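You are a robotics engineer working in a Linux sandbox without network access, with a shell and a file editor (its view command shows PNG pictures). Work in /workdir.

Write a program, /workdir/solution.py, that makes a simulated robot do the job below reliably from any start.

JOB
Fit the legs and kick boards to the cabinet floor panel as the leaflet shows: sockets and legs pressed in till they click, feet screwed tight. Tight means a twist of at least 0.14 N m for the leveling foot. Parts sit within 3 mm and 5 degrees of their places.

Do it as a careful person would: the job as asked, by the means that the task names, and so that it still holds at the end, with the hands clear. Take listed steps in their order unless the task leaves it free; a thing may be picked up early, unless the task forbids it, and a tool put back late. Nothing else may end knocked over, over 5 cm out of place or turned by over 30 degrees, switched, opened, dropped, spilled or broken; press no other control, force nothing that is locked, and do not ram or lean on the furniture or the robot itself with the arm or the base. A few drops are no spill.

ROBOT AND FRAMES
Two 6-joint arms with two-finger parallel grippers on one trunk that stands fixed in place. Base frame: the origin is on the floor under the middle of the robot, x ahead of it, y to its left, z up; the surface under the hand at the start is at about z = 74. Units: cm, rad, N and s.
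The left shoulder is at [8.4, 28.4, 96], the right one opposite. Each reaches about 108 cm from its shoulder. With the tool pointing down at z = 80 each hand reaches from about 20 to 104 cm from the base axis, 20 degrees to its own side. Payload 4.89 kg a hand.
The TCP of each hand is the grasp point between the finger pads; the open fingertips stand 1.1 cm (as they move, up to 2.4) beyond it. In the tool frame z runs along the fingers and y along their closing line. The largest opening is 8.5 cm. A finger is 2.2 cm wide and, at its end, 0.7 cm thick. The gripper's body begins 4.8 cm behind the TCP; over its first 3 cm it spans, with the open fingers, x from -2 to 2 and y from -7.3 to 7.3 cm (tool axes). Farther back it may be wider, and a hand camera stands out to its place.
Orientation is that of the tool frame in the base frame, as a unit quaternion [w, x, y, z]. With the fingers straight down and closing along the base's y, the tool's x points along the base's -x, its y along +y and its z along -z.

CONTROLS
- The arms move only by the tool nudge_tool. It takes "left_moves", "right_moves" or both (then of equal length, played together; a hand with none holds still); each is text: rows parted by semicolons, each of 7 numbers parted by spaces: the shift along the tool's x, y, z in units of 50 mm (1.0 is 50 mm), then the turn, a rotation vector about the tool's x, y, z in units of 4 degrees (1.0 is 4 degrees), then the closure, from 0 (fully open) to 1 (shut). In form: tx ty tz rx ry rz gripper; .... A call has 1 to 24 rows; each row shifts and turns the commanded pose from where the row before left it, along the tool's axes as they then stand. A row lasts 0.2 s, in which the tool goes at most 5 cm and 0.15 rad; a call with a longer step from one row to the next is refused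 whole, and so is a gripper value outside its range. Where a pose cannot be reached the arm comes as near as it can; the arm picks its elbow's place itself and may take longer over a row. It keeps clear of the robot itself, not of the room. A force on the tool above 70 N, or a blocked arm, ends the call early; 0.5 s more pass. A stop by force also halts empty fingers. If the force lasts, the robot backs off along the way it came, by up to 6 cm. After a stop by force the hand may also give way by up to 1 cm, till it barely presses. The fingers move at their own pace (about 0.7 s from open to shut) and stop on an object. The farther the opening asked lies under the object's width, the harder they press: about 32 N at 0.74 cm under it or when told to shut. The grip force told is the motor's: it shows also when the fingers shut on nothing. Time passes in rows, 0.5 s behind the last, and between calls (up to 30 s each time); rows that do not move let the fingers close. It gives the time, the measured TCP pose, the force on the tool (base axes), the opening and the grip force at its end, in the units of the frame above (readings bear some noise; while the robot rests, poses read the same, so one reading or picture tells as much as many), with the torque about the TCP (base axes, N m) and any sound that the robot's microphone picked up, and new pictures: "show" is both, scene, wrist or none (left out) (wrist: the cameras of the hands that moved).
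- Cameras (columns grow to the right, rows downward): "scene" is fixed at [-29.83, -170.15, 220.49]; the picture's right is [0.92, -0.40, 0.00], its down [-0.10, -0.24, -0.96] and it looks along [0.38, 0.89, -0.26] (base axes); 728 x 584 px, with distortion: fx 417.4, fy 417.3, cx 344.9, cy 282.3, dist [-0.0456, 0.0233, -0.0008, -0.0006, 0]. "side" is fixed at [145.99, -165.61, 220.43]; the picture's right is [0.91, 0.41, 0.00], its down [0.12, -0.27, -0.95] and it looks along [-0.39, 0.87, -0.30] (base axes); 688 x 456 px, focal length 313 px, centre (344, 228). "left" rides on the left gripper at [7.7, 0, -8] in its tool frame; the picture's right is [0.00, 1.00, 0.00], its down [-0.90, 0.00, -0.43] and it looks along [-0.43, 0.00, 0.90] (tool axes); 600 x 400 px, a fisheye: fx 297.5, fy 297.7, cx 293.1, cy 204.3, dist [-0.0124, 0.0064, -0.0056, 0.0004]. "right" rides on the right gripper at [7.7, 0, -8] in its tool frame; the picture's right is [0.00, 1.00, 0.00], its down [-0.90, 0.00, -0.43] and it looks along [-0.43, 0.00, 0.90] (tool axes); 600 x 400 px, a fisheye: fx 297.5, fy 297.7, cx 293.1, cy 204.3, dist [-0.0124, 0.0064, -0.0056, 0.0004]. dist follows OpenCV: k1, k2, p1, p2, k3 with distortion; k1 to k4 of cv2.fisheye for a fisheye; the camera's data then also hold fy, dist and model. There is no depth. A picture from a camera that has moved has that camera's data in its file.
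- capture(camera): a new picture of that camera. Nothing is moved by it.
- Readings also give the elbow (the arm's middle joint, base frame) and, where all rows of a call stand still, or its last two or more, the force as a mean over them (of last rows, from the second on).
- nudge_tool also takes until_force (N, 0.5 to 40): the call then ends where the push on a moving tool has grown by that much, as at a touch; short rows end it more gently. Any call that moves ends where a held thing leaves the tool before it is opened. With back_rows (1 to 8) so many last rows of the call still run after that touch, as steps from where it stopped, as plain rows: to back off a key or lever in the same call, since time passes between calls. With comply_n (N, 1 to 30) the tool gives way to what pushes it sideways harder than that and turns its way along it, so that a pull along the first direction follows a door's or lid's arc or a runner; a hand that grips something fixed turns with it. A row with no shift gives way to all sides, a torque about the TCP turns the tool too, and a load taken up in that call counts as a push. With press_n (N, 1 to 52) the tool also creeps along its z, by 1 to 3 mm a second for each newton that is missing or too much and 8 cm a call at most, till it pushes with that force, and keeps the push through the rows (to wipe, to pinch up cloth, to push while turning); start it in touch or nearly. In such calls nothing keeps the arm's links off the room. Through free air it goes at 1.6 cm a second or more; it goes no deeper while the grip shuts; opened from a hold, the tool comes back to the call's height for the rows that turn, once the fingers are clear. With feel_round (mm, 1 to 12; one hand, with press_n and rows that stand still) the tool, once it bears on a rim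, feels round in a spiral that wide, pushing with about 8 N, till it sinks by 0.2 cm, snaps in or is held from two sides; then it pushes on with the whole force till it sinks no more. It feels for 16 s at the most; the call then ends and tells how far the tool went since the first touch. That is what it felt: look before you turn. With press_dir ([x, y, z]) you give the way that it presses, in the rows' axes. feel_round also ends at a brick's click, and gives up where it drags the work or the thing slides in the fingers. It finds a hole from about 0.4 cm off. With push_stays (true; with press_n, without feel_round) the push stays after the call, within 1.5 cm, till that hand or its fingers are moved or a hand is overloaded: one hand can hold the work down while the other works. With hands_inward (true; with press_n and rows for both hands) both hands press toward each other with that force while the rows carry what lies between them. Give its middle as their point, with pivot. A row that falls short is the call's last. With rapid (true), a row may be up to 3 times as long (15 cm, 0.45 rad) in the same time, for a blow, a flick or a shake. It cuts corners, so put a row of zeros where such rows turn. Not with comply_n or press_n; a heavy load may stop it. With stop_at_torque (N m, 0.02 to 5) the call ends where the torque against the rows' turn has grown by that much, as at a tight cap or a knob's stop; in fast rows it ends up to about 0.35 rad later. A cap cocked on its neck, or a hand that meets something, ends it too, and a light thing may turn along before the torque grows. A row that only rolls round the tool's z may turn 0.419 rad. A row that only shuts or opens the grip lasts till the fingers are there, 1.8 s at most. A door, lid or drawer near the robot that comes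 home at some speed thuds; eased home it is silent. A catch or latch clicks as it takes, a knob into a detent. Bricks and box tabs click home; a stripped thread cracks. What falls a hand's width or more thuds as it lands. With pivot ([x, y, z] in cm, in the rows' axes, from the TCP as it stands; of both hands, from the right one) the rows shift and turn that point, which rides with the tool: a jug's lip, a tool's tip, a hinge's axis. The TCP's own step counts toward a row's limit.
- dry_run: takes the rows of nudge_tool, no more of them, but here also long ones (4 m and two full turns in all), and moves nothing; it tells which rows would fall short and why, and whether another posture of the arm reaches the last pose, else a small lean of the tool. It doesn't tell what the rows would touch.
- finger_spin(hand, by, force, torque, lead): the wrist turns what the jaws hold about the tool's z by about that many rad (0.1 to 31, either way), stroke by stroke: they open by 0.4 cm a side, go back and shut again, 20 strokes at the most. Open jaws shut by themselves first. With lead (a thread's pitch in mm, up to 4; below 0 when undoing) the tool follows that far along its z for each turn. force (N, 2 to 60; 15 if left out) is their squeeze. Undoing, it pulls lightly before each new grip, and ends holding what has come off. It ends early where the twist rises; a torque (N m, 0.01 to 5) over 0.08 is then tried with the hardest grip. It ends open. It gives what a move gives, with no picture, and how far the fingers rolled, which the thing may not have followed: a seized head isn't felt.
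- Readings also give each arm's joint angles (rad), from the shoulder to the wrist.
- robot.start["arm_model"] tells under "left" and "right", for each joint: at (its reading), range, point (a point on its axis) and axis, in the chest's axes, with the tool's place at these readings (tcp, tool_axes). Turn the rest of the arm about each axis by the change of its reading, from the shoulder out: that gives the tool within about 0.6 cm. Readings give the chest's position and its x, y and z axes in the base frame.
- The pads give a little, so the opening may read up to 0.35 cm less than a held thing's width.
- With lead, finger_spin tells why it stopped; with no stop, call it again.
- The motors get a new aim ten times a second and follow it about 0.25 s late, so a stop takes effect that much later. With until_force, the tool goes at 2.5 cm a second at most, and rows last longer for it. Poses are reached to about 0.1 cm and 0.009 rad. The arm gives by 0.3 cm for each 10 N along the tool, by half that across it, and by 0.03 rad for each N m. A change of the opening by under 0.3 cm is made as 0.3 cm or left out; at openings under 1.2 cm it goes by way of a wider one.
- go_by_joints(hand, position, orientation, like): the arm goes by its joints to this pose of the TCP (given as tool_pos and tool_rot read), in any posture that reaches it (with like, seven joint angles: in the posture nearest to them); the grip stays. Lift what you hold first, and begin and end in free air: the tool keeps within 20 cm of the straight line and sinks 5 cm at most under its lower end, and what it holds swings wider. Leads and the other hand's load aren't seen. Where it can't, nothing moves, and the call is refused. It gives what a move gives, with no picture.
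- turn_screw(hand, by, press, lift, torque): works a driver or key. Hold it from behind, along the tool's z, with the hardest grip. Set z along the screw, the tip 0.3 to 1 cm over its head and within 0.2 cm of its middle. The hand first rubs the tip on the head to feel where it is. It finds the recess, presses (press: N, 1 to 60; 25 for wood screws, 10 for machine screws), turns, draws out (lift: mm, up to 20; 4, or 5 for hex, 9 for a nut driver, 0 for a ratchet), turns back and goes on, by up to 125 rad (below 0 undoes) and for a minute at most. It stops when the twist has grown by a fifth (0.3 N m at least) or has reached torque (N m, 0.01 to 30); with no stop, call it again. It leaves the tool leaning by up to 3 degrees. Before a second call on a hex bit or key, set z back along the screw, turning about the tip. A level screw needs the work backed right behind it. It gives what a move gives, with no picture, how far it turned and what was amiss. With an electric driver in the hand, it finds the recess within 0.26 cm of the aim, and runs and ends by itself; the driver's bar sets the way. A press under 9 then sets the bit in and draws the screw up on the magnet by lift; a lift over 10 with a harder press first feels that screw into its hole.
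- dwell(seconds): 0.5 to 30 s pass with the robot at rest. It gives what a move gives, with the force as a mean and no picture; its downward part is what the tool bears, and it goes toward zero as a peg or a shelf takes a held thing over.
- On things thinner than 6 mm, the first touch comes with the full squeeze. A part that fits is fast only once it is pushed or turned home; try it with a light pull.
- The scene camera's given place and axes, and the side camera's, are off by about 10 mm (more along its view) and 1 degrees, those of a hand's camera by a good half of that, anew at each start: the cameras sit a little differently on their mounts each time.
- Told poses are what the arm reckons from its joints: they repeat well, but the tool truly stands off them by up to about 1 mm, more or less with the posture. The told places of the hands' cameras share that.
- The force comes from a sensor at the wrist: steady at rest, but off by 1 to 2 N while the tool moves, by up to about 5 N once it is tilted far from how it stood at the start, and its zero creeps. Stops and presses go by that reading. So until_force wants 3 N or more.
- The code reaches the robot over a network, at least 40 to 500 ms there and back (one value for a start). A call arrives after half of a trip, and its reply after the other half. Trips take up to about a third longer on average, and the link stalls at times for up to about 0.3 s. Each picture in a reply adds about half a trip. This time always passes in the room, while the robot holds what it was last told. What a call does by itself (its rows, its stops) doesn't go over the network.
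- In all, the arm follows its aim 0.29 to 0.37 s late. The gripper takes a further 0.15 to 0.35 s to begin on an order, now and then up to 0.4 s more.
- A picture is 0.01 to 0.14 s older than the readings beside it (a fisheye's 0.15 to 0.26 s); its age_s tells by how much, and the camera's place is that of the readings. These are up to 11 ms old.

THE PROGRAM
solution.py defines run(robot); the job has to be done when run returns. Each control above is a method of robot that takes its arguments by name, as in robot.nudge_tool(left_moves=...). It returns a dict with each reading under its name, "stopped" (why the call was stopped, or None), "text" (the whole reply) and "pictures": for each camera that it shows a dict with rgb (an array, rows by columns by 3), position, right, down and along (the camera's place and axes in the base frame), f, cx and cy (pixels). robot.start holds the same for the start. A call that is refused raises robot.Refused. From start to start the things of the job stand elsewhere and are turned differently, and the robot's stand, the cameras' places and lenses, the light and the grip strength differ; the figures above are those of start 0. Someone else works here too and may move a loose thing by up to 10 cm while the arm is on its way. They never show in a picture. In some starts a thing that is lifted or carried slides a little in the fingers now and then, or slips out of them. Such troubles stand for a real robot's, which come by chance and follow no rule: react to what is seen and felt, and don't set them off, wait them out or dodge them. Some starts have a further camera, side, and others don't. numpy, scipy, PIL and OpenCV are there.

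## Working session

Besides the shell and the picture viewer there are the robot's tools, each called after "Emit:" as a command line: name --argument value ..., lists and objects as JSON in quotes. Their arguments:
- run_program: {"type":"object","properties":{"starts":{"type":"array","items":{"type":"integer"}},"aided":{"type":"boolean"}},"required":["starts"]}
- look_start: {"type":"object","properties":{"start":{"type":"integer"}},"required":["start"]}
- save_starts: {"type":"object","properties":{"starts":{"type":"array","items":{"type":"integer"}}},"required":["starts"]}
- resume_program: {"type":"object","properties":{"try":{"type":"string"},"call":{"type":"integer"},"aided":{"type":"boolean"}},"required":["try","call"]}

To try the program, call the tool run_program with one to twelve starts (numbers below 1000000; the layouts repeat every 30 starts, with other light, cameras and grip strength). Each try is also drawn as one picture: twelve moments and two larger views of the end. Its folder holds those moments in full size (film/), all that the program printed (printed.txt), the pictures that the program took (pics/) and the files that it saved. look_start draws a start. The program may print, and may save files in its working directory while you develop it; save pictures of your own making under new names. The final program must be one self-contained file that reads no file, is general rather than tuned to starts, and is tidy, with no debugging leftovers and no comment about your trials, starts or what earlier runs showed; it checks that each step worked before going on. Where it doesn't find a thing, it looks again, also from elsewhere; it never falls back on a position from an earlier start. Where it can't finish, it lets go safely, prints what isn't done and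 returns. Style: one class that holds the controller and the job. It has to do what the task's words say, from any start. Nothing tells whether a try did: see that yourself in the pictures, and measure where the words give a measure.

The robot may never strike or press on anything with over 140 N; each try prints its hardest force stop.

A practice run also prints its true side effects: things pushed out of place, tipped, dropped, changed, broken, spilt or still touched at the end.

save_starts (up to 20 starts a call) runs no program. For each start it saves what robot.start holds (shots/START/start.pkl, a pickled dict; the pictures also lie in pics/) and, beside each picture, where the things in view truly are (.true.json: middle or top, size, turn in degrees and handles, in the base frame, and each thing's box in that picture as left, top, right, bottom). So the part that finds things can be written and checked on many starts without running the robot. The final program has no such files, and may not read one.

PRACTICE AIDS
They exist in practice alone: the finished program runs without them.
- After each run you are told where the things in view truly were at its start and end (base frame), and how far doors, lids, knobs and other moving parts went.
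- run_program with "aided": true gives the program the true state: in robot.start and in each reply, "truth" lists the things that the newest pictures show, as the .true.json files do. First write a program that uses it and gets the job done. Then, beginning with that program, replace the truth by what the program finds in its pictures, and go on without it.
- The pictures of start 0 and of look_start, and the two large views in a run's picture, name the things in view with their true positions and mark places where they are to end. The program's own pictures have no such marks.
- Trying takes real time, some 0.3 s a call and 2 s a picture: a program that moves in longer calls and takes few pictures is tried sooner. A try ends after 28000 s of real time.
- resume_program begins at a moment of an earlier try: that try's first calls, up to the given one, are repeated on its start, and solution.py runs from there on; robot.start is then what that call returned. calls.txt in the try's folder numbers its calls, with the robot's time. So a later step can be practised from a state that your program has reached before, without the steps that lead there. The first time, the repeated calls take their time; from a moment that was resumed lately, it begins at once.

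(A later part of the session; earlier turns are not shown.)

```bash
cd /workdir && wc -c dev/job/*.py && cat dev/job/f_plan.py
```

```text
 7100 dev/job/a_geometry.py
 4654 dev/job/b_solids.py
 4995 dev/job/c_parts.py
10874 dev/job/d_vision.py
 9280 dev/job/e_search.py
12070 dev/job/f_plan.py
37024 dev/job/g_job.py
85997 total


# --------------------------------------------------------------------------------- grasps

CAMERA, CAMERA_AIM = np.array([7.7, 0, -8]), unit(np.array([-0.22, 0, 0.975]))
LEANS = [sign * float(angle) for angle in (10, 20, 30, 40, 50, 60, 70, 90, 110, 135) for sign in (1, -1)] + [0.0]
ARM_RADIUS, STAND_OFF, LIFT = 6.5, 7.0, 4.0
NO_LOAD = np.zeros((0, 4))


def ball_room(solids, centres, radii):
    """The least distance (up to 3 cm) of each row of balls from the solids."""
    room = np.full(centres.shape[:-1], 3.0)
    radii = np.broadcast_to(radii, room.shape)
    low, high = (bound(centres.reshape(-1, 3), 0) for bound in (np.min, np.max))
    for solid in solids:
        middle, extent = solid.pose[:3, 3], np.abs(solid.pose[:3, :3]) @ solid.half + 3
        if (np.abs(np.clip(middle, low, high) - middle) < extent + ARM_RADIUS).all():
            near = np.logical_and.reduce([np.abs(centres[..., i] - middle[i]) < radii + extent[i] for i in range(3)])
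            room[near] = np.minimum(room[near], clearance([solid], centres[near]) - radii[near])
    return room.min(-1)


def make_grips(shape, contacts, depths):
    """Tool poses in a shape's axes that grip it, at all leans about the closing line.

    A contact is a pose between the pads (y along the closing line), the width there, and the
    cost of fitting the part from that grip. A depth is how far the fingertips reach past it.
    """
    grips = []
    for (contact, width, unhandy), depth, tilt in product(contacts, depths, LEANS):
        pose = contact @ turn(Y, tilt) @ DOWN @ shift(0, 0, depth - fingertip(width))
        balls = hand_balls(width + 0.5)
        centres = place(pose @ shift(0, 0, -np.array([0, 1.5, 3])), balls[:, :3])
        if ball_room(shape.solids, centres, balls[:, 3] + 0.5 * (balls[:, 3] > 1)).min() > 0.1:
            camera_aside = np.hypot(*(place(pose, CAMERA[None])[0] - contact[:3, 3])[:2])
            grips.append((pose, width, 0.8 * (max(depths) - depth), unhandy + 3 * np.exp(-(camera_aside / 4) ** 2)))
    return Record(**dict(zip(("poses", "widths", "shallow", "unhandy"), map(np.array, zip(*grips)))))


def both_ways(contacts):
    return [(pose @ turn(Z, flip), *rest) for pose, *rest in contacts for flip in (0.0, 180.0)]


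def board_grips(board):
    middle = board.rings[:, 0].mean()
    edge = [(shift(middle, 0, 2.2) @ turn(Z, flip) @ shift(-aside, 0, 0), 1.2, unhandy)
            for flip in (0.0, 180.0) for aside, unhandy in ((2, 0), (0, 0.5))]
    rings = both_ways([(frame(ring + 0.45 * Z) @ turn(Z, 90.0), 4.1, np.inf) for ring in board.rings])
    return make_grips(board, edge + rings, (1.2,))


SOCKET.grips = make_grips(SOCKET, [(shift(0, 0, 1.1), 4.1, 0)], (0.6, 0.9, 1.2))
FOOT.grips = make_grips(FOOT, [(shift(0, 0, 1.1), 4.82, 0)], (0.3, 0.6, 0.9))
LEG.grips = make_grips(LEG, [(shift(0, 0, 2.4), 3.16, 0), (shift(0, 0, 0.5), 3.16, 0.3)], (0.7, 1.1, 1.8))
FRONT_BOARD.grips, SIDE_BOARD.grips = board_grips(FRONT_BOARD), board_grips(SIDE_BOARD)
CONNECTOR.grips = make_grips(CONNECTOR, both_ways(
    [(shift(0, 0.6, 2.6), 3.1, 0), (shift(0.8, 0.6, 2.6), 3.1, 1),
     (shift(0.6, 0, 2.6) @ turn(Z, 90.0), 3.1, 0), (shift(0.6, 0.8, 2.6) @ turn(Z, 90.0), 3.1, 1),
     (shift(0.6, 0.6, 2.6) @ turn(Z, 45.0), 4.38, 4)]), (0.5, 1.0))


def load_balls(held):
    """Small balls, in the tool's axes, on the edges of what the hand holds."""
    points = place(held.pose, held.shape.points[thinned(held.shape.points, 1.2)])
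    return np.c_[points, np.full(len(points), 0.2)]


def nearest_twin(shape, goal, pose):
    """The pose that is the same as the goal for this shape, and takes the least turning."""
    if shape.round:
        axis = np.cross(pose[:3, 2], goal[:3, 2])
        angle = np.degrees(np.arctan2(np.linalg.norm(axis), pose[:3, 2] @ goal[:3, 2]))
        return frame(goal[:3, 3], (turn(unit(axis), angle) @ pose)[:3, :3])
    return min(goal @ shape.twins, key=lambda twin: apart(twin, pose)[1])


# ------------------------------------------------------------------------------- planning

GIVE = np.array([0.015, 0.015, 0.03])
VIEW_TURNS = (turn(turn(Z, np.arange(0, 360, 15.0))[:, None, :3, 1], np.arange(0, 55, 9.0))[:, :, None]
              @ LEG.twins @ DOWN).reshape(-1, 4, 4)


def pressing(tool, force):
    """The pose to command so that the springy arm bears straight down with this force at tool."""
    return moved(tool, tool[..., :3, :3] @ (GIVE * tool[2, :3]) * -force)


def leeway(hand, tools, gap, scene, load=NO_LOAD):
    """For each tool pose: the room to the ground, the room to other things, and the joints' slack."""
    arm, balls = solve_arm(hand, tools), np.r_[hand_balls(gap), load]
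    centres = np.concatenate([place(tools, balls[:, :3]), arm.balls], -2)
    radii = np.r_[balls[:, 3] + 0.4 * (balls[:, 3] > 1), np.full(arm.balls.shape[-2], ARM_RADIUS)]
    return np.stack([ball_room(scene.ground, centres, radii), ball_room(scene.things, centres, radii),
                     arm.slack], -1)


def posture_costs(hand, tools):
    """A cost for leaning the tool; infinite where it is out of reach."""
    tilt = lean(-tools[..., :3, 2])
    return np.where((solve_arm(hand, tools).slack > 0.05) & (tilt < 72), (tilt / 32) ** 2, np.inf)


def handling_costs(hand, tools, width, opening, rise, scene):
    """A cost for taking or leaving a thing at each tool pose, where it rises or sinks so far."""
    costs = posture_costs(hand, tools)
    good = np.isfinite(costs)
    if good.any():
        empty = tools[good, None] @ shift(0, 0, -np.array([0, 1.5, 3.5, STAND_OFF]))
        laden = raised(tools[good, None], np.array([0, 1.5, rise / 2, rise]))
        ground_room, room, slack = np.minimum(leeway(hand, empty, opening, scene).min(1),
                                              leeway(hand, laden, width, scene).min(1)).T
        narrow = 6 * np.maximum(0.9 - room, 0) ** 2 + 25 * np.maximum(0.3 - slack, 0) ** 2
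        costs[good] += np.where((ground_room > 0.08) & (room > 0.15) & (slack > 0.05), narrow, np.inf)
    for snag in scene.snags:
        costs += 4 * (np.linalg.norm((tools - snag) * (4, 4, 4, 1), axis=(1, 2)) < 3)
    return costs


def roll_costs(hand, before, after):
    """A small cost for the wrist's roll between each pair of tool poses."""
    rolls = [solve_arm(hand, tools).angles[:, 3] for tools in (before, after)]
    return 0.08 * np.abs(rolls[0][:, None] - rolls[1])


def least_costs(hand, shape, poses):
    """For each pose of a shape and each of its grips, the least cost of the arm's posture."""
    return posture_costs(hand, (poses[:, None] @ shape.twins)[:, :, None] @ shape.grips.poses).min(1)


def plan_transfer(hand, now, thing, target, scene, margin, limit):
    """The cheapest grip, with the tool poses for taking a thing and leaving it at one of the
    target's poses; None if all cost more than the limit."""
    shape, grips, best = thing.shape, thing.shape.grips, None
    grip_costs = grips.shallow + (grips.unhandy if target.final else 0)
    bounds = (grip_costs + least_costs(hand, shape, thing.pose[None])[0]
              + (least_costs(hand, shape, target.poses) + target.costs[:, None]).min(0))
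    goals = (target.poses[:, None] @ shape.twins).reshape(-1, 4, 4)
    for index in np.argsort(bounds):
        if bounds[index] > limit - 0.2:
            break
        picks, puts = thing.pose @ shape.twins @ grips.poses[index], goals @ grips.poses[index]
        sizes = grips.widths[index], grips.widths[index] + margin
        pick_costs = handling_costs(hand, picks, *sizes, LIFT, scene) + roll_costs(hand, now[None], picks)[0]
        if pick_costs.min() + grip_costs[index] < limit:
            put_costs = handling_costs(hand, puts, *sizes, target.rise, scene)
            if shape is FOOT and target.final:
                put_costs += 12 / max(np.isfinite(put_costs).sum(), 0.5)
            costs = (grip_costs[index] + pick_costs[:, None] + roll_costs(hand, picks, puts)
                     + put_costs + np.repeat(target.costs, len(shape.twins)))
            pick, put = np.unravel_index(costs.argmin(), costs.shape)
            if costs[pick, put] < limit:
                limit = costs[pick, put]
                best = Record(hand=hand, thing=thing, cost=limit, pick=picks[pick], final=target.final,
                              goal=puts[put] @ inverse(picks[pick]) @ thing.pose, width=sizes[0], opening=sizes[1])
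    return best


def resting_places(shape, fixtures, scene):
    """Poses in which a shape can be put down on the panel or the rack, clear of other things."""
    spots = {"panel": list(product((0, 5), (0, -4, 4))), "rack": list(product((0, -9, 9), (4, 9)))}
    poses = []
    for fixture, rest in product(fixtures, shape.rests[:2]):
        half = fixture.shape.solids[0].half
        yaws = np.zeros(1) if shape.round and rest[2, 2] > 0.99 else np.arange(0, 360, 45.0)
        for x, y in spots.get(fixture.shape.name, ()):
            placed = shift(x, y, half[2]) @ turn(Z, yaws) @ rest
            points = place(placed, shape.body[:120])
            supported = ((np.abs(points[..., :2]) < half[:2]).all(-1) | (points[..., 2] > half[2] + 2)).all(-1)
            free = ball_room(scene.things, place(fixture.pose, points), 0) > 1.2
            poses += list(fixture.pose @ placed[supported & free])
    return np.array(poses).reshape(-1, 4, 4)


def sweep(hand, start, end):
    """Poses along a straight line, with the wrist's angles changing evenly."""
    angles = solve_arm(hand, np.array([start, end])).angles

    def poses(count):
        share = np.linspace(0, 1, count + 1)[:, None]
        return frame(start[:3, 3] + share * (end - start)[:3, 3],
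                     wrist_rotation(hand, angles[0] + share * (angles[1] - angles[0])))

    probe = poses(8)
    length, degrees = 8 * np.max([apart(*pair) for pair in zip(probe, probe[1:])], 0)
    return poses(int(np.ceil(max(length / 4, degrees / 7.6, 1))))[1:]


def plan_route(hand, start, end, gap, scene, load):
    """Three stretches (up, across, down) that lead from start to end clear of everything, or None."""
    wanted = np.array([1.0, 1.3, 0.0])
    at_ends = np.minimum(leeway(hand, np.array([start, end]), gap, scene, load) - [0.15, 0.15, 0.02], wanted)
    axis = PAN_AXIS[:2] * [1, SIDE[hand]]
    for rise, radius in sorted(product((0, 2.5, 5, 8, 12, 17, 24), (120, 92, 84, 76, 66)),
                               key=lambda pair: pair[0] + max(100 - pair[1], 0) / 2):
        corners = []
        for pose in (start, end):
            out = pose[:2, 3] - axis
            height = max(pose[2, 3], min(start[2, 3], end[2, 3]) + rise)
            corners.append(frame([*(axis + out * min(1, radius / np.linalg.norm(out))), height], pose[:3, :3]))
        stretches = between(start, corners[0], 2), sweep(hand, *corners), between(corners[1], end, 2)
        if all((leeway(hand, poses, gap, scene, load) >= least).all()
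               for poses, least in zip(stretches, (at_ends[0], np.r_[wanted[:2], at_ends[:, 2].min()], at_ends[1]))):
            return stretches
    return None


def plan_view(hand, target, distance, azimuth, slant, lowest, gap, scene, load):
    """The tool pose, no lower than lowest, that best shows a point from about that direction."""
    wish = turn(Z, float(azimuth))
    back = -VIEW_TURNS[:, :3, :3] @ CAMERA_AIM
    tools = moved(VIEW_TURNS, target + distance * back - VIEW_TURNS[:, :3, :3] @ CAMERA)
    tools = moved(tools, back * (np.maximum(lowest - tools[:, 2, 3], 0) / back[:, 2])[:, None])
    off = np.degrees(np.arccos(np.clip(back @ (wish @ turn(Y, float(slant)))[:3, 2], -1, 1)))
    costs = ((off / 10) ** 2 + 3 * (1 - tools[:, :3, 0] @ wish[:3, 0]) + posture_costs(hand, tools) / 2
             + 20 * hidden(scene.things, target + 3 * back, target + distance * back))
    for batch in np.array_split(np.argsort(costs)[:np.isfinite(costs).sum()], 30):
        if len(batch):
            free = (leeway(hand, tools[batch], gap, scene, load) > [2, 2, 0.12]).all(-1)
            if free.any():
                return tools[batch][free][0]
    return None
```

```bash
cd /workdir && cat dev/job/a_geometry.py dev/job/b_solids.py dev/job/c_parts.py
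```

```text
"""Fits sockets, legs, kick boards, corner connector and feet to a cabinet floor panel.

The hand cameras are calibrated on the panel's holes. Every part is then found by matching the
edges of a small solid model in several pictures. Grasps and paths are chosen with the arms'
kinematics and the same solids, and each step is checked by sight, sound or feel.
Lengths are in cm, poses are 4 x 4 matrices in the robot's base frame.
"""
from contextlib import suppress
from itertools import product
from types import SimpleNamespace as Record

import cv2
import numpy as np
from scipy.optimize import least_squares
from scipy.spatial.transform import Rotation

X, Y, Z = np.eye(3)
SIDE = {"left": 1, "right": -1}


# ---------------------------------------------------------------------------------- poses

def unit(v):
    return v / (np.linalg.norm(v, axis=-1, keepdims=True) + 1e-12)


def frame(position=(0, 0, 0), rotation=np.eye(3)):
    """A pose, or a stack of poses, from positions and rotation matrices."""
    position, rotation = np.asarray(position, float), np.asarray(rotation, float)
    pose = np.zeros(np.broadcast_shapes(position.shape[:-1], rotation.shape[:-2]) + (4, 4))
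    pose[..., :3, :3], pose[..., :3, 3], pose[..., 3, 3] = rotation, position, 1
    return pose


def shift(x, y, z):
    return frame(np.stack(np.broadcast_arrays(x, y, z), -1))


def turn(axis, degrees):
    vectors = np.radians(degrees)[..., None] * np.asarray(axis, float)
    matrices = Rotation.from_rotvec(vectors.reshape(-1, 3)).as_matrix()
    return frame(rotation=matrices.reshape(vectors.shape + (3,)))


def inverse(pose):
    back = np.swapaxes(pose[..., :3, :3], -1, -2)
    return frame(-(back @ pose[..., :3, 3:])[..., 0], back)


def place(pose, points):
    """Points given in a pose's axes, in the outer axes."""
    return points @ np.swapaxes(pose[..., :3, :3], -1, -2) + pose[..., None, :3, 3]


def moved(pose, offset):
    """The pose shifted along the outer axes."""
    return frame(pose[..., :3, 3] + offset, pose[..., :3, :3])


def varied(pose, change):
    """The pose shifted by change[:3] and turned about its origin by change[3:] (outer axes)."""
    spin = Rotation.from_rotvec(change[..., 3:].reshape(-1, 3)).as_matrix()
    spin = spin.reshape(change.shape[:-1] + (3, 3))
    return frame(pose[..., :3, 3] + change[..., :3], spin @ pose[..., :3, :3])


def difference(start, end):
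    """The change that varied() needs to bring start to end."""
    spin = Rotation.from_matrix(end[:3, :3] @ start[:3, :3].T).as_rotvec()
    return np.r_[end[:3, 3] - start[:3, 3], spin]


def apart(a, b):
    """Distance in cm and angle in degrees between two poses."""
    change = difference(a, b)
    return np.linalg.norm(change[:3]), np.degrees(np.linalg.norm(change[3:]))


def between(start, end, step, angle=7.5):
    """Poses along the straight way from start (left out) to end."""
    length, degrees = apart(start, end)
    count = int(max(1, np.ceil(length / step), np.ceil(degrees / angle)))
    return varied(start, np.arange(1, count + 1)[:, None] / count * difference(start, end))


def raised(pose, height):
    return moved(pose, np.multiply.outer(height, Z))


def heading(vector):
    return np.degrees(np.arctan2(vector[..., 1], vector[..., 0]))


def lean(vector):
    """Degrees between a unit vector and straight up."""
    return np.degrees(np.arccos(np.clip(vector[..., 2], -1, 1)))


DOWN = turn(Y, 180.0)


# ----------------------------------------------------------------------------------- arms

PAN_AXIS = np.array([6.0, 42.0, 96.0])
UPPER_ARM, FOREARM, WRIST_ASIDE, WRIST_LINK, HAND_LENGTH = 42.5, 39.2, 13.4, 10.0, 24.2


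def solve_arm(hand, tool):
    """Wrist angles (elbow up), the joints' least slack in rad, and centres of balls on the arm."""
    mirror = np.array([1, SIDE[hand], 1])
    x, z = tool[..., :3, 0] * mirror, tool[..., :3, 2] * mirror
    wrist = tool[..., :3, 3] * mirror - PAN_AXIS - HAND_LENGTH * z
    radius = np.maximum(np.hypot(wrist[..., 0], wrist[..., 1]), 20)
    pan = np.arctan2(wrist[..., 1], wrist[..., 0]) + np.arcsin(WRIST_ASIDE / radius)
    out = np.stack([np.cos(pan), np.sin(pan), 0 * pan], -1)
    aside = np.cross(Z, out)
    link = unit(np.cross(z, aside))
    knuckle = wrist - WRIST_LINK * link
    ahead, height = (knuckle * out).sum(-1), knuckle[..., 2]
    bend = (ahead ** 2 + height ** 2 - UPPER_ARM ** 2 - FOREARM ** 2) / (2 * UPPER_ARM * FOREARM)
    elbow = np.arccos(np.clip(bend, -1, 1))
    lift = np.arctan2(ahead, height) - np.arctan2(FOREARM * np.sin(elbow),
                                                  UPPER_ARM + FOREARM * np.cos(elbow))
    pitch = np.pi / 2 - np.arctan2((link * out).sum(-1), link[..., 2])
    pitch = (pitch + np.pi) % (2 * np.pi) - np.pi
    swing = np.arccos(np.clip(-(z * aside).sum(-1), -1, 1))
    roll = np.arctan2((x * np.cross(z, link)).sum(-1), -(x * link).sum(-1))
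    slack = np.min([elbow - 0.24, 2.45 - elbow, 1.15 - np.abs(swing - np.pi / 2),
                    2.95 - np.abs(roll), pitch + 1.1, 1.65 - pitch, radius / 30 - 1], 0)
    forearm_end = knuckle + 12.7 * aside
    along = np.sin(lift + elbow)[..., None] * out + np.cos(lift + elbow)[..., None] * Z
    balls = np.stack([wrist + 3 * z, wrist - 2 * z, wrist - 5 * link, knuckle, knuckle - 2 * link,
                      knuckle + 6 * aside, forearm_end, forearm_end - 8 * along,
                      forearm_end - 16 * along], -2)
    return Record(angles=np.stack([pan, pitch, swing, roll], -1), slack=slack,
                  balls=(balls + PAN_AXIS) * mirror)


def wrist_rotation(hand, angles):
    """The tool's rotation for the pan, pitch, swing and roll that solve_arm gives."""
    pan, pitch, swing, roll = np.degrees(np.moveaxis(angles, -1, 0))
    pose = turn(Z, pan) @ turn(Y, -pitch) @ turn(X, swing - 90) @ turn(Z, roll) @ DOWN
    mirror = np.diag([1.0, SIDE[hand], 1.0])
    return mirror @ pose[..., :3, :3] @ mirror


def fingertip(gap):
    """How far the fingertips stand beyond the TCP at this opening."""
    return 2.4 - 1.3 * (gap / 8.5) ** 2.5


def hand_balls(gap):
    """Balls (x, y, z, radius in the tool's axes) that cover the hand at this opening."""
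    y, tip = gap / 2, fingertip(gap)
    hinge = np.array([np.interp(gap, [0, 4.2, 8.5], values)
                      for values in ([5.6, 6.2, 6.3], [-6.2, -7.4, -8.7])])
    half = [(x, y + 0.35, tip - z, 0.35) for x in (-0.78, 0, 0.78) for z in (0.33, 1, 1.8, 2.6, 3.4)]
    half += [(x, y + 0.95, tip - z, 0.45) for x in (-0.6, 0.6) for z in (1.15, 2.1, 3.1, 4.1)]
    for x in (-0.75, 0.75):
        half += [(x, *(np.array([y + 2.3, tip - 5.0]) * (1 - t) + hinge * t), 0.9)
                 for t in (0, 0.33, 0.66, 1)]
        half += [(x * 1.6, y + 0.8, tip - 5.1, 0.8), (x * 1.6, y / 2 + 1.2, -5.0, 0.8)]
        half += [(x, 1.2, -6.1, 1.35), (x, 2.8, -8.0, 1.4)]
    whole = [(0, 0, z, 3.9) for z in (-11.8, -14.5, -17.5)]
    whole += [(8.1, 0, -9.9, 2.1), (5.3, 0, -11.5, 1.3), (-4.3, 0, -9.3, 1.9), (-4.3, 0, -11, 1.9)]
    return np.array(half + [(x, -y, z, r) for x, y, z, r in half] + whole)


# --------------------------------------------------------------------------------- solids

def box(x, y, z):
    low, high = np.array([x, y, z], float).T
    return Record(pose=frame((low + high) / 2), half=(high - low) / 2, round=False, bore=0)


def rod(radius, z, bore=0, at=(0, 0)):
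    return Record(pose=shift(*at, np.mean(z)), half=np.array([radius, radius, np.ptp(z) / 2]),
                  round=True, bore=bore)


def posed(solids, pose):
    return [Record(**{**vars(solid), "pose": pose @ solid.pose}) for solid in solids]


def local(solid, points):
    return (points - solid.pose[:3, 3]) @ solid.pose[:3, :3]


def clearance(solids, points):
    """Signed distance from each point to the nearest solid."""
    nearest = np.full(points.shape[:-1], 99.0)
    for solid in solids:
        p = local(solid, points)
        over = np.abs(p) - solid.half
        if solid.round:
            radius = np.hypot(p[..., 0], p[..., 1])
            side = np.maximum(radius - solid.half[0], (solid.bore or -99) - radius)
            over = np.stack([side, over[..., 2]], -1)
        distance = np.linalg.norm(np.maximum(over, 0), axis=-1) + np.minimum(over.max(-1), 0)
        nearest = np.minimum(nearest, distance)
    return nearest


def hidden(solids, points, eyes, shrink=0.03):
    """Whether a solid lies between each point and the eye."""
    blocked = np.zeros(np.broadcast_shapes(points.shape, eyes.shape)[:-1], bool)
    for solid in solids:
        p = local(solid, points)
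        ray = local(solid, eyes) - p + 1e-9
        half = solid.half - shrink
        if half.min() <= 0:
            continue
        middle, width = -p / ray, np.abs(half / ray)
        enter, leave = np.maximum((middle - width).max(-1), 0), np.minimum((middle + width).min(-1), 1)
        if solid.round:
            speed = (ray[..., :2] ** 2).sum(-1)
            middle = -(p[..., :2] * ray[..., :2]).sum(-1) / speed
            miss = (p[..., :2] ** 2).sum(-1) - middle ** 2 * speed
            outer, inner = (np.sqrt(np.maximum(radius ** 2 - miss, 0) / speed)
                            for radius in (half[0], solid.bore and solid.bore + shrink))
            enter, leave = np.maximum(enter, middle - outer), np.minimum(leave, middle + outer)
            leave = np.where((enter >= middle - inner) & (leave <= middle + inner), -1, leave)
        blocked |= enter < leave
    return blocked


def edge_samples(solids, step):
    """Points on convex edges and on round walls: place, direction, and the wall's normal."""
    rows = []
    for solid in solids:
        def spread(axis):
            count = int(np.ceil(2 * solid.half[axis] ** 0.6 / step))
            return ((np.arange(count) + 0.5) / count * 2 - 1) * solid.half[axis]

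        found = []
        if solid.round:
            for radius in filter(None, (solid.half[0], solid.bore)):
                for out in turn(Z, np.linspace(0, 360, max(12, int(6.3 * radius / step)), False))[:, :3, 0]:
                    found += [(radius * out + z * Z, np.cross(Z, out), 0 * Z)
                              for z in (-solid.half[2], solid.half[2])]
            for out in turn(Z, np.arange(0, 360, 7.5))[:, :3, 0]:
                found += [(solid.half[0] * out + z * Z, Z, out) for z in spread(2)]
        else:
            for axis, a, b in product(range(3), (-1, 1), (-1, 1)):
                along = np.eye(3)[axis]
                corner = np.roll([0, a, b], axis) * solid.half
                found += [(corner + t * along, along, 0 * Z) for t in spread(axis)]
        found = np.array(found) @ solid.pose[:3, :3].T
        found[:, 0] += solid.pose[:3, 3]
        rows.append(found)
    points, along, normal = np.random.default_rng(0).permutation(np.concatenate(rows)).swapaxes(0, 1)
    first = unit(np.cross(along, [0.31, 0.57, 0.76]))
    angles = np.linspace(0.1, 0.1 + 2 * np.pi, 16, False)[:, None, None]
    ring = points + 0.008 * (np.cos(angles) * first + np.sin(angles) * np.cross(along, first))
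    filled = (clearance(solids, ring) < 0).mean(0)
    keep = filled < np.where(normal.any(-1), 0.6, 0.35)
    return points[keep], along[keep], normal[keep]


def in_sight(shape, eyes):
    """Which of a shape's edge samples show from each eye (given in the shape's axes)."""
    facing = (unit(eyes[:, None] - shape.points) * shape.normal).sum(-1)
    seen = np.abs(facing) < 0.066
    eye, sample = np.nonzero(seen)
    seen[eye, sample] = ~hidden(shape.solids, shape.points[sample], eyes[eye])
    return seen


def thinned(points, cell):
    """Indices of the first point in each cell."""
    return np.sort(np.unique(np.floor(points / cell), axis=0, return_index=True)[1])


# ---------------------------------------------------------------------------------- parts

TABLE = 74.0

# Ranges of log colour relative to the panel's wood: green, red less green, blue less green.
WOOD = [((-0.9, -0.04, -0.35), (0.4, 0.22, 0.08))]
BLUE = [((-1.3, -1.2, 0.5), (0.0, -0.35, 1.3))]
GREEN = [((-1.9, -0.35, -0.55), (0.3, -0.09, 0.3)), ((-1.9, -0.1, -0.55), (-0.7, 0.0, -0.05))]
BLACK = [((-5.0, -0.3, -0.2), (-1.75, 0.3, 0.6))]
GREY = [((-1.5, -0.16, 0.05), (0.1, 0.06, 0.42))]
METAL = [((-1.9, -0.15, -0.25), (0.5, 0.2, 0.45))]
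PAPER = [((-0.4, -0.14, 0.1), (0.5, 0.02, 0.42))]

CELLS = np.array(list(product(range(-5, 6), repeat=3)), float)


def make_shape(name, solids, paint, spots, rests, step=0.3, marks=(), **more):
    """A solid model with its edges, its colour at some inner spots, and the ways it can rest.

    A rest is a turn, with which it lies on its lowest point, or a pose above the ground.
    The first two rests are those in which it may be put down.
    """
    shape = Record(name=name, solids=solids, paints=[(paint, np.array(spots, float)), *marks], **more)
    shape.points, shape.along, shape.normal = edge_samples(solids, step)
    shape.size = np.linalg.norm(shape.points, axis=1).max()
    shape.body = shape.points[np.hypot(*shape.points.T[:2]) > 1]
    shape.round = all(solid.round for solid in solids)
    shape.twins = turn(Z, np.arange(0, 360, 15.0) if shape.round else np.zeros(1))
    shape.rests = [rest if rest[2, 3] else moved(rest, -place(rest, shape.points)[:, 2].min() * Z)
                   for rest in rests]
    shell = np.flatnonzero(np.abs(np.linalg.norm(CELLS, axis=1) - 5) < 0.9)
    shape.sights = np.zeros((len(CELLS), 64), int)
    for cell, seen in zip(shell, in_sight(shape, 30 * unit(CELLS[shell]))):
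        apparent = np.cross(shape.points[seen], unit(CELLS[cell]))
        shape.sights[cell] = np.resize(np.flatnonzero(seen)[thinned(apparent, 0.5)], 64)
    return shape


def tipped(*degrees):
    return [turn(Y, float(angle)) for angle in degrees]


def board_shape(name, length, ring_places, ring_heights, tipping):
    solids = [box((-length / 2, length / 2), (-0.6, 0.6), (-4.08, 4.08))]
    for x in ring_places:
        solids += [rod(2.05, ring_heights, 1.66, (x, 3.8)), box((x - 1.1, x + 1.1), (0.6, 2), ring_heights)]
    rings = np.array([(x, 3.8, ring_heights[0]) for x in ring_places])
    return make_shape(name, solids, GREEN, [(x, 0, z) for x in (0, -10, 10) for z in (0, 3)],
                      [turn(X, angle) for angle in (0.0, tipping, 90.0)], rings=rings)


HOLES = np.array([(-8.5, -9.5, 0.9), (-8.5, 9.5, 0.9), (8.5, -9.5, 0.9), (8.5, 9.5, 0.9)])
PANEL = make_shape(
    "panel", [box((-14, 14), (-15, 15), (-0.9, 0.9)), box((-9.67, -7.33), (-4.97, 4.97), (0.9, 0.92))]
    + [rod(0.7, (0.9, 0.92), at=hole[:2]) for hole in HOLES],
    WOOD, [(x, y, 0.9) for x in (0, -12, 12) for y in (-6, 13, -13)], tipped(0), 0.25,
    marks=[(BLUE, np.array([(-8.5, y, 0.9) for y in (-3.8, 0, 3.8)]))])
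TRAY = make_shape("tray", [box((-14.5, 14.5), (-12.5, 12.5), (-1.2, 1.2))], WOOD,
                  [(x, y, 1.2) for x in (5, -5, 13.5, -13.5) for y in (4.2, -4.2)], tipped(0), 0.3)
RACK = make_shape(
    "rack", [box((-15.5, 15.5), (-13, 13), (-0.6, 0.6))]
    + [box((x - 1.2, x + 1.2), (y - 0.4, y + 0.4), (0.6, 3.1))
       for x in (-3.5, 3.5) for y in (-1.1, -3.3, -9.9, -12.1)],
    WOOD, [(x, y, 0.6) for x in (0, -14, 14) for y in (3, 11.5, -7)], tipped(0), 0.3)
LEAFLET = make_shape("leaflet", [box((-12, 30), (-21, 21), (-0.2, 0))], PAPER,
                     [(x, y, 0) for x in (0, -10.5, 8) for y in (5, -19, 19)], tipped(-62), 0.3)
SOCKET = make_shape(
    "socket", [rod(2.7, (-0.7, -0.4)), rod(2.05, (-0.4, 1.78), 1.65), rod(0.62, (-1.9, -0.7))],
    BLACK, [(0, 0, 0.3), (1.3, 0, 0.3), (-1.3, 0, 0.3), (0, 1.3, 0.3), (0, -1.3, 0.3)],
    [*tipped(31, 106, 180), shift(0, 0, 0.7)], 0.25)
LEG = make_shape("leg", [rod(1.58, (-4.22, 2)), rod(1.58, (2, 4.22), 0.9)],
                 GREY, [(0, 0, 0), (0, 0, 2), (0, 0, -2.5)], tipped(0, 90, 180))
FOOT = make_shape(
    "foot", [rod(2.41, (0.4, 1.65)), rod(2.25, (1.65, 1.85)), rod(0.75, (-1.9, 0.4))],
    BLACK, [(0, 0, 1), (1.5, 0, 1), (-1.5, 0, 1), (0, 1.5, 1), (0, -1.5, 1)],
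    [*tipped(54, 90, 0, 180), shift(0, 0, 0.1)], 0.25)
FRONT_BOARD = board_shape("front board", 26.85, (-8.165, 10.835), (-1.15, -0.23), -30.0)
SIDE_BOARD = board_shape("side board", 24.85, (-9.86, 7.14), (0.76, 1.65), -43.0)
CONNECTOR = make_shape(
    "connector", [box((-0.95, 0.95), (-0.95, 0.95), (-4.08, 4.08))]
    + [box(*sides[::order], (-4.08, 4.08)) for order in (1, -1)
       for sides in (((0.95, 2.15), (0.66, 0.95)), ((0.95, 2.15), (-0.95, -0.66)))],
    METAL, [(0, 0, 0), (0, 0, 2.8), (0, 0, -2.8)],
    tipped(0) + [turn(Y, tilt) @ turn(Z, roll) for tilt, roll in
                 [(90.0, 0.0), (90.0, 180.0), (90.0, -45.0), *product([52.0], [0.0, 90.0, 180.0, 270.0])]])
CONNECTOR.twins = turn(unit(X + Y), np.array([0.0, 180.0]))
```

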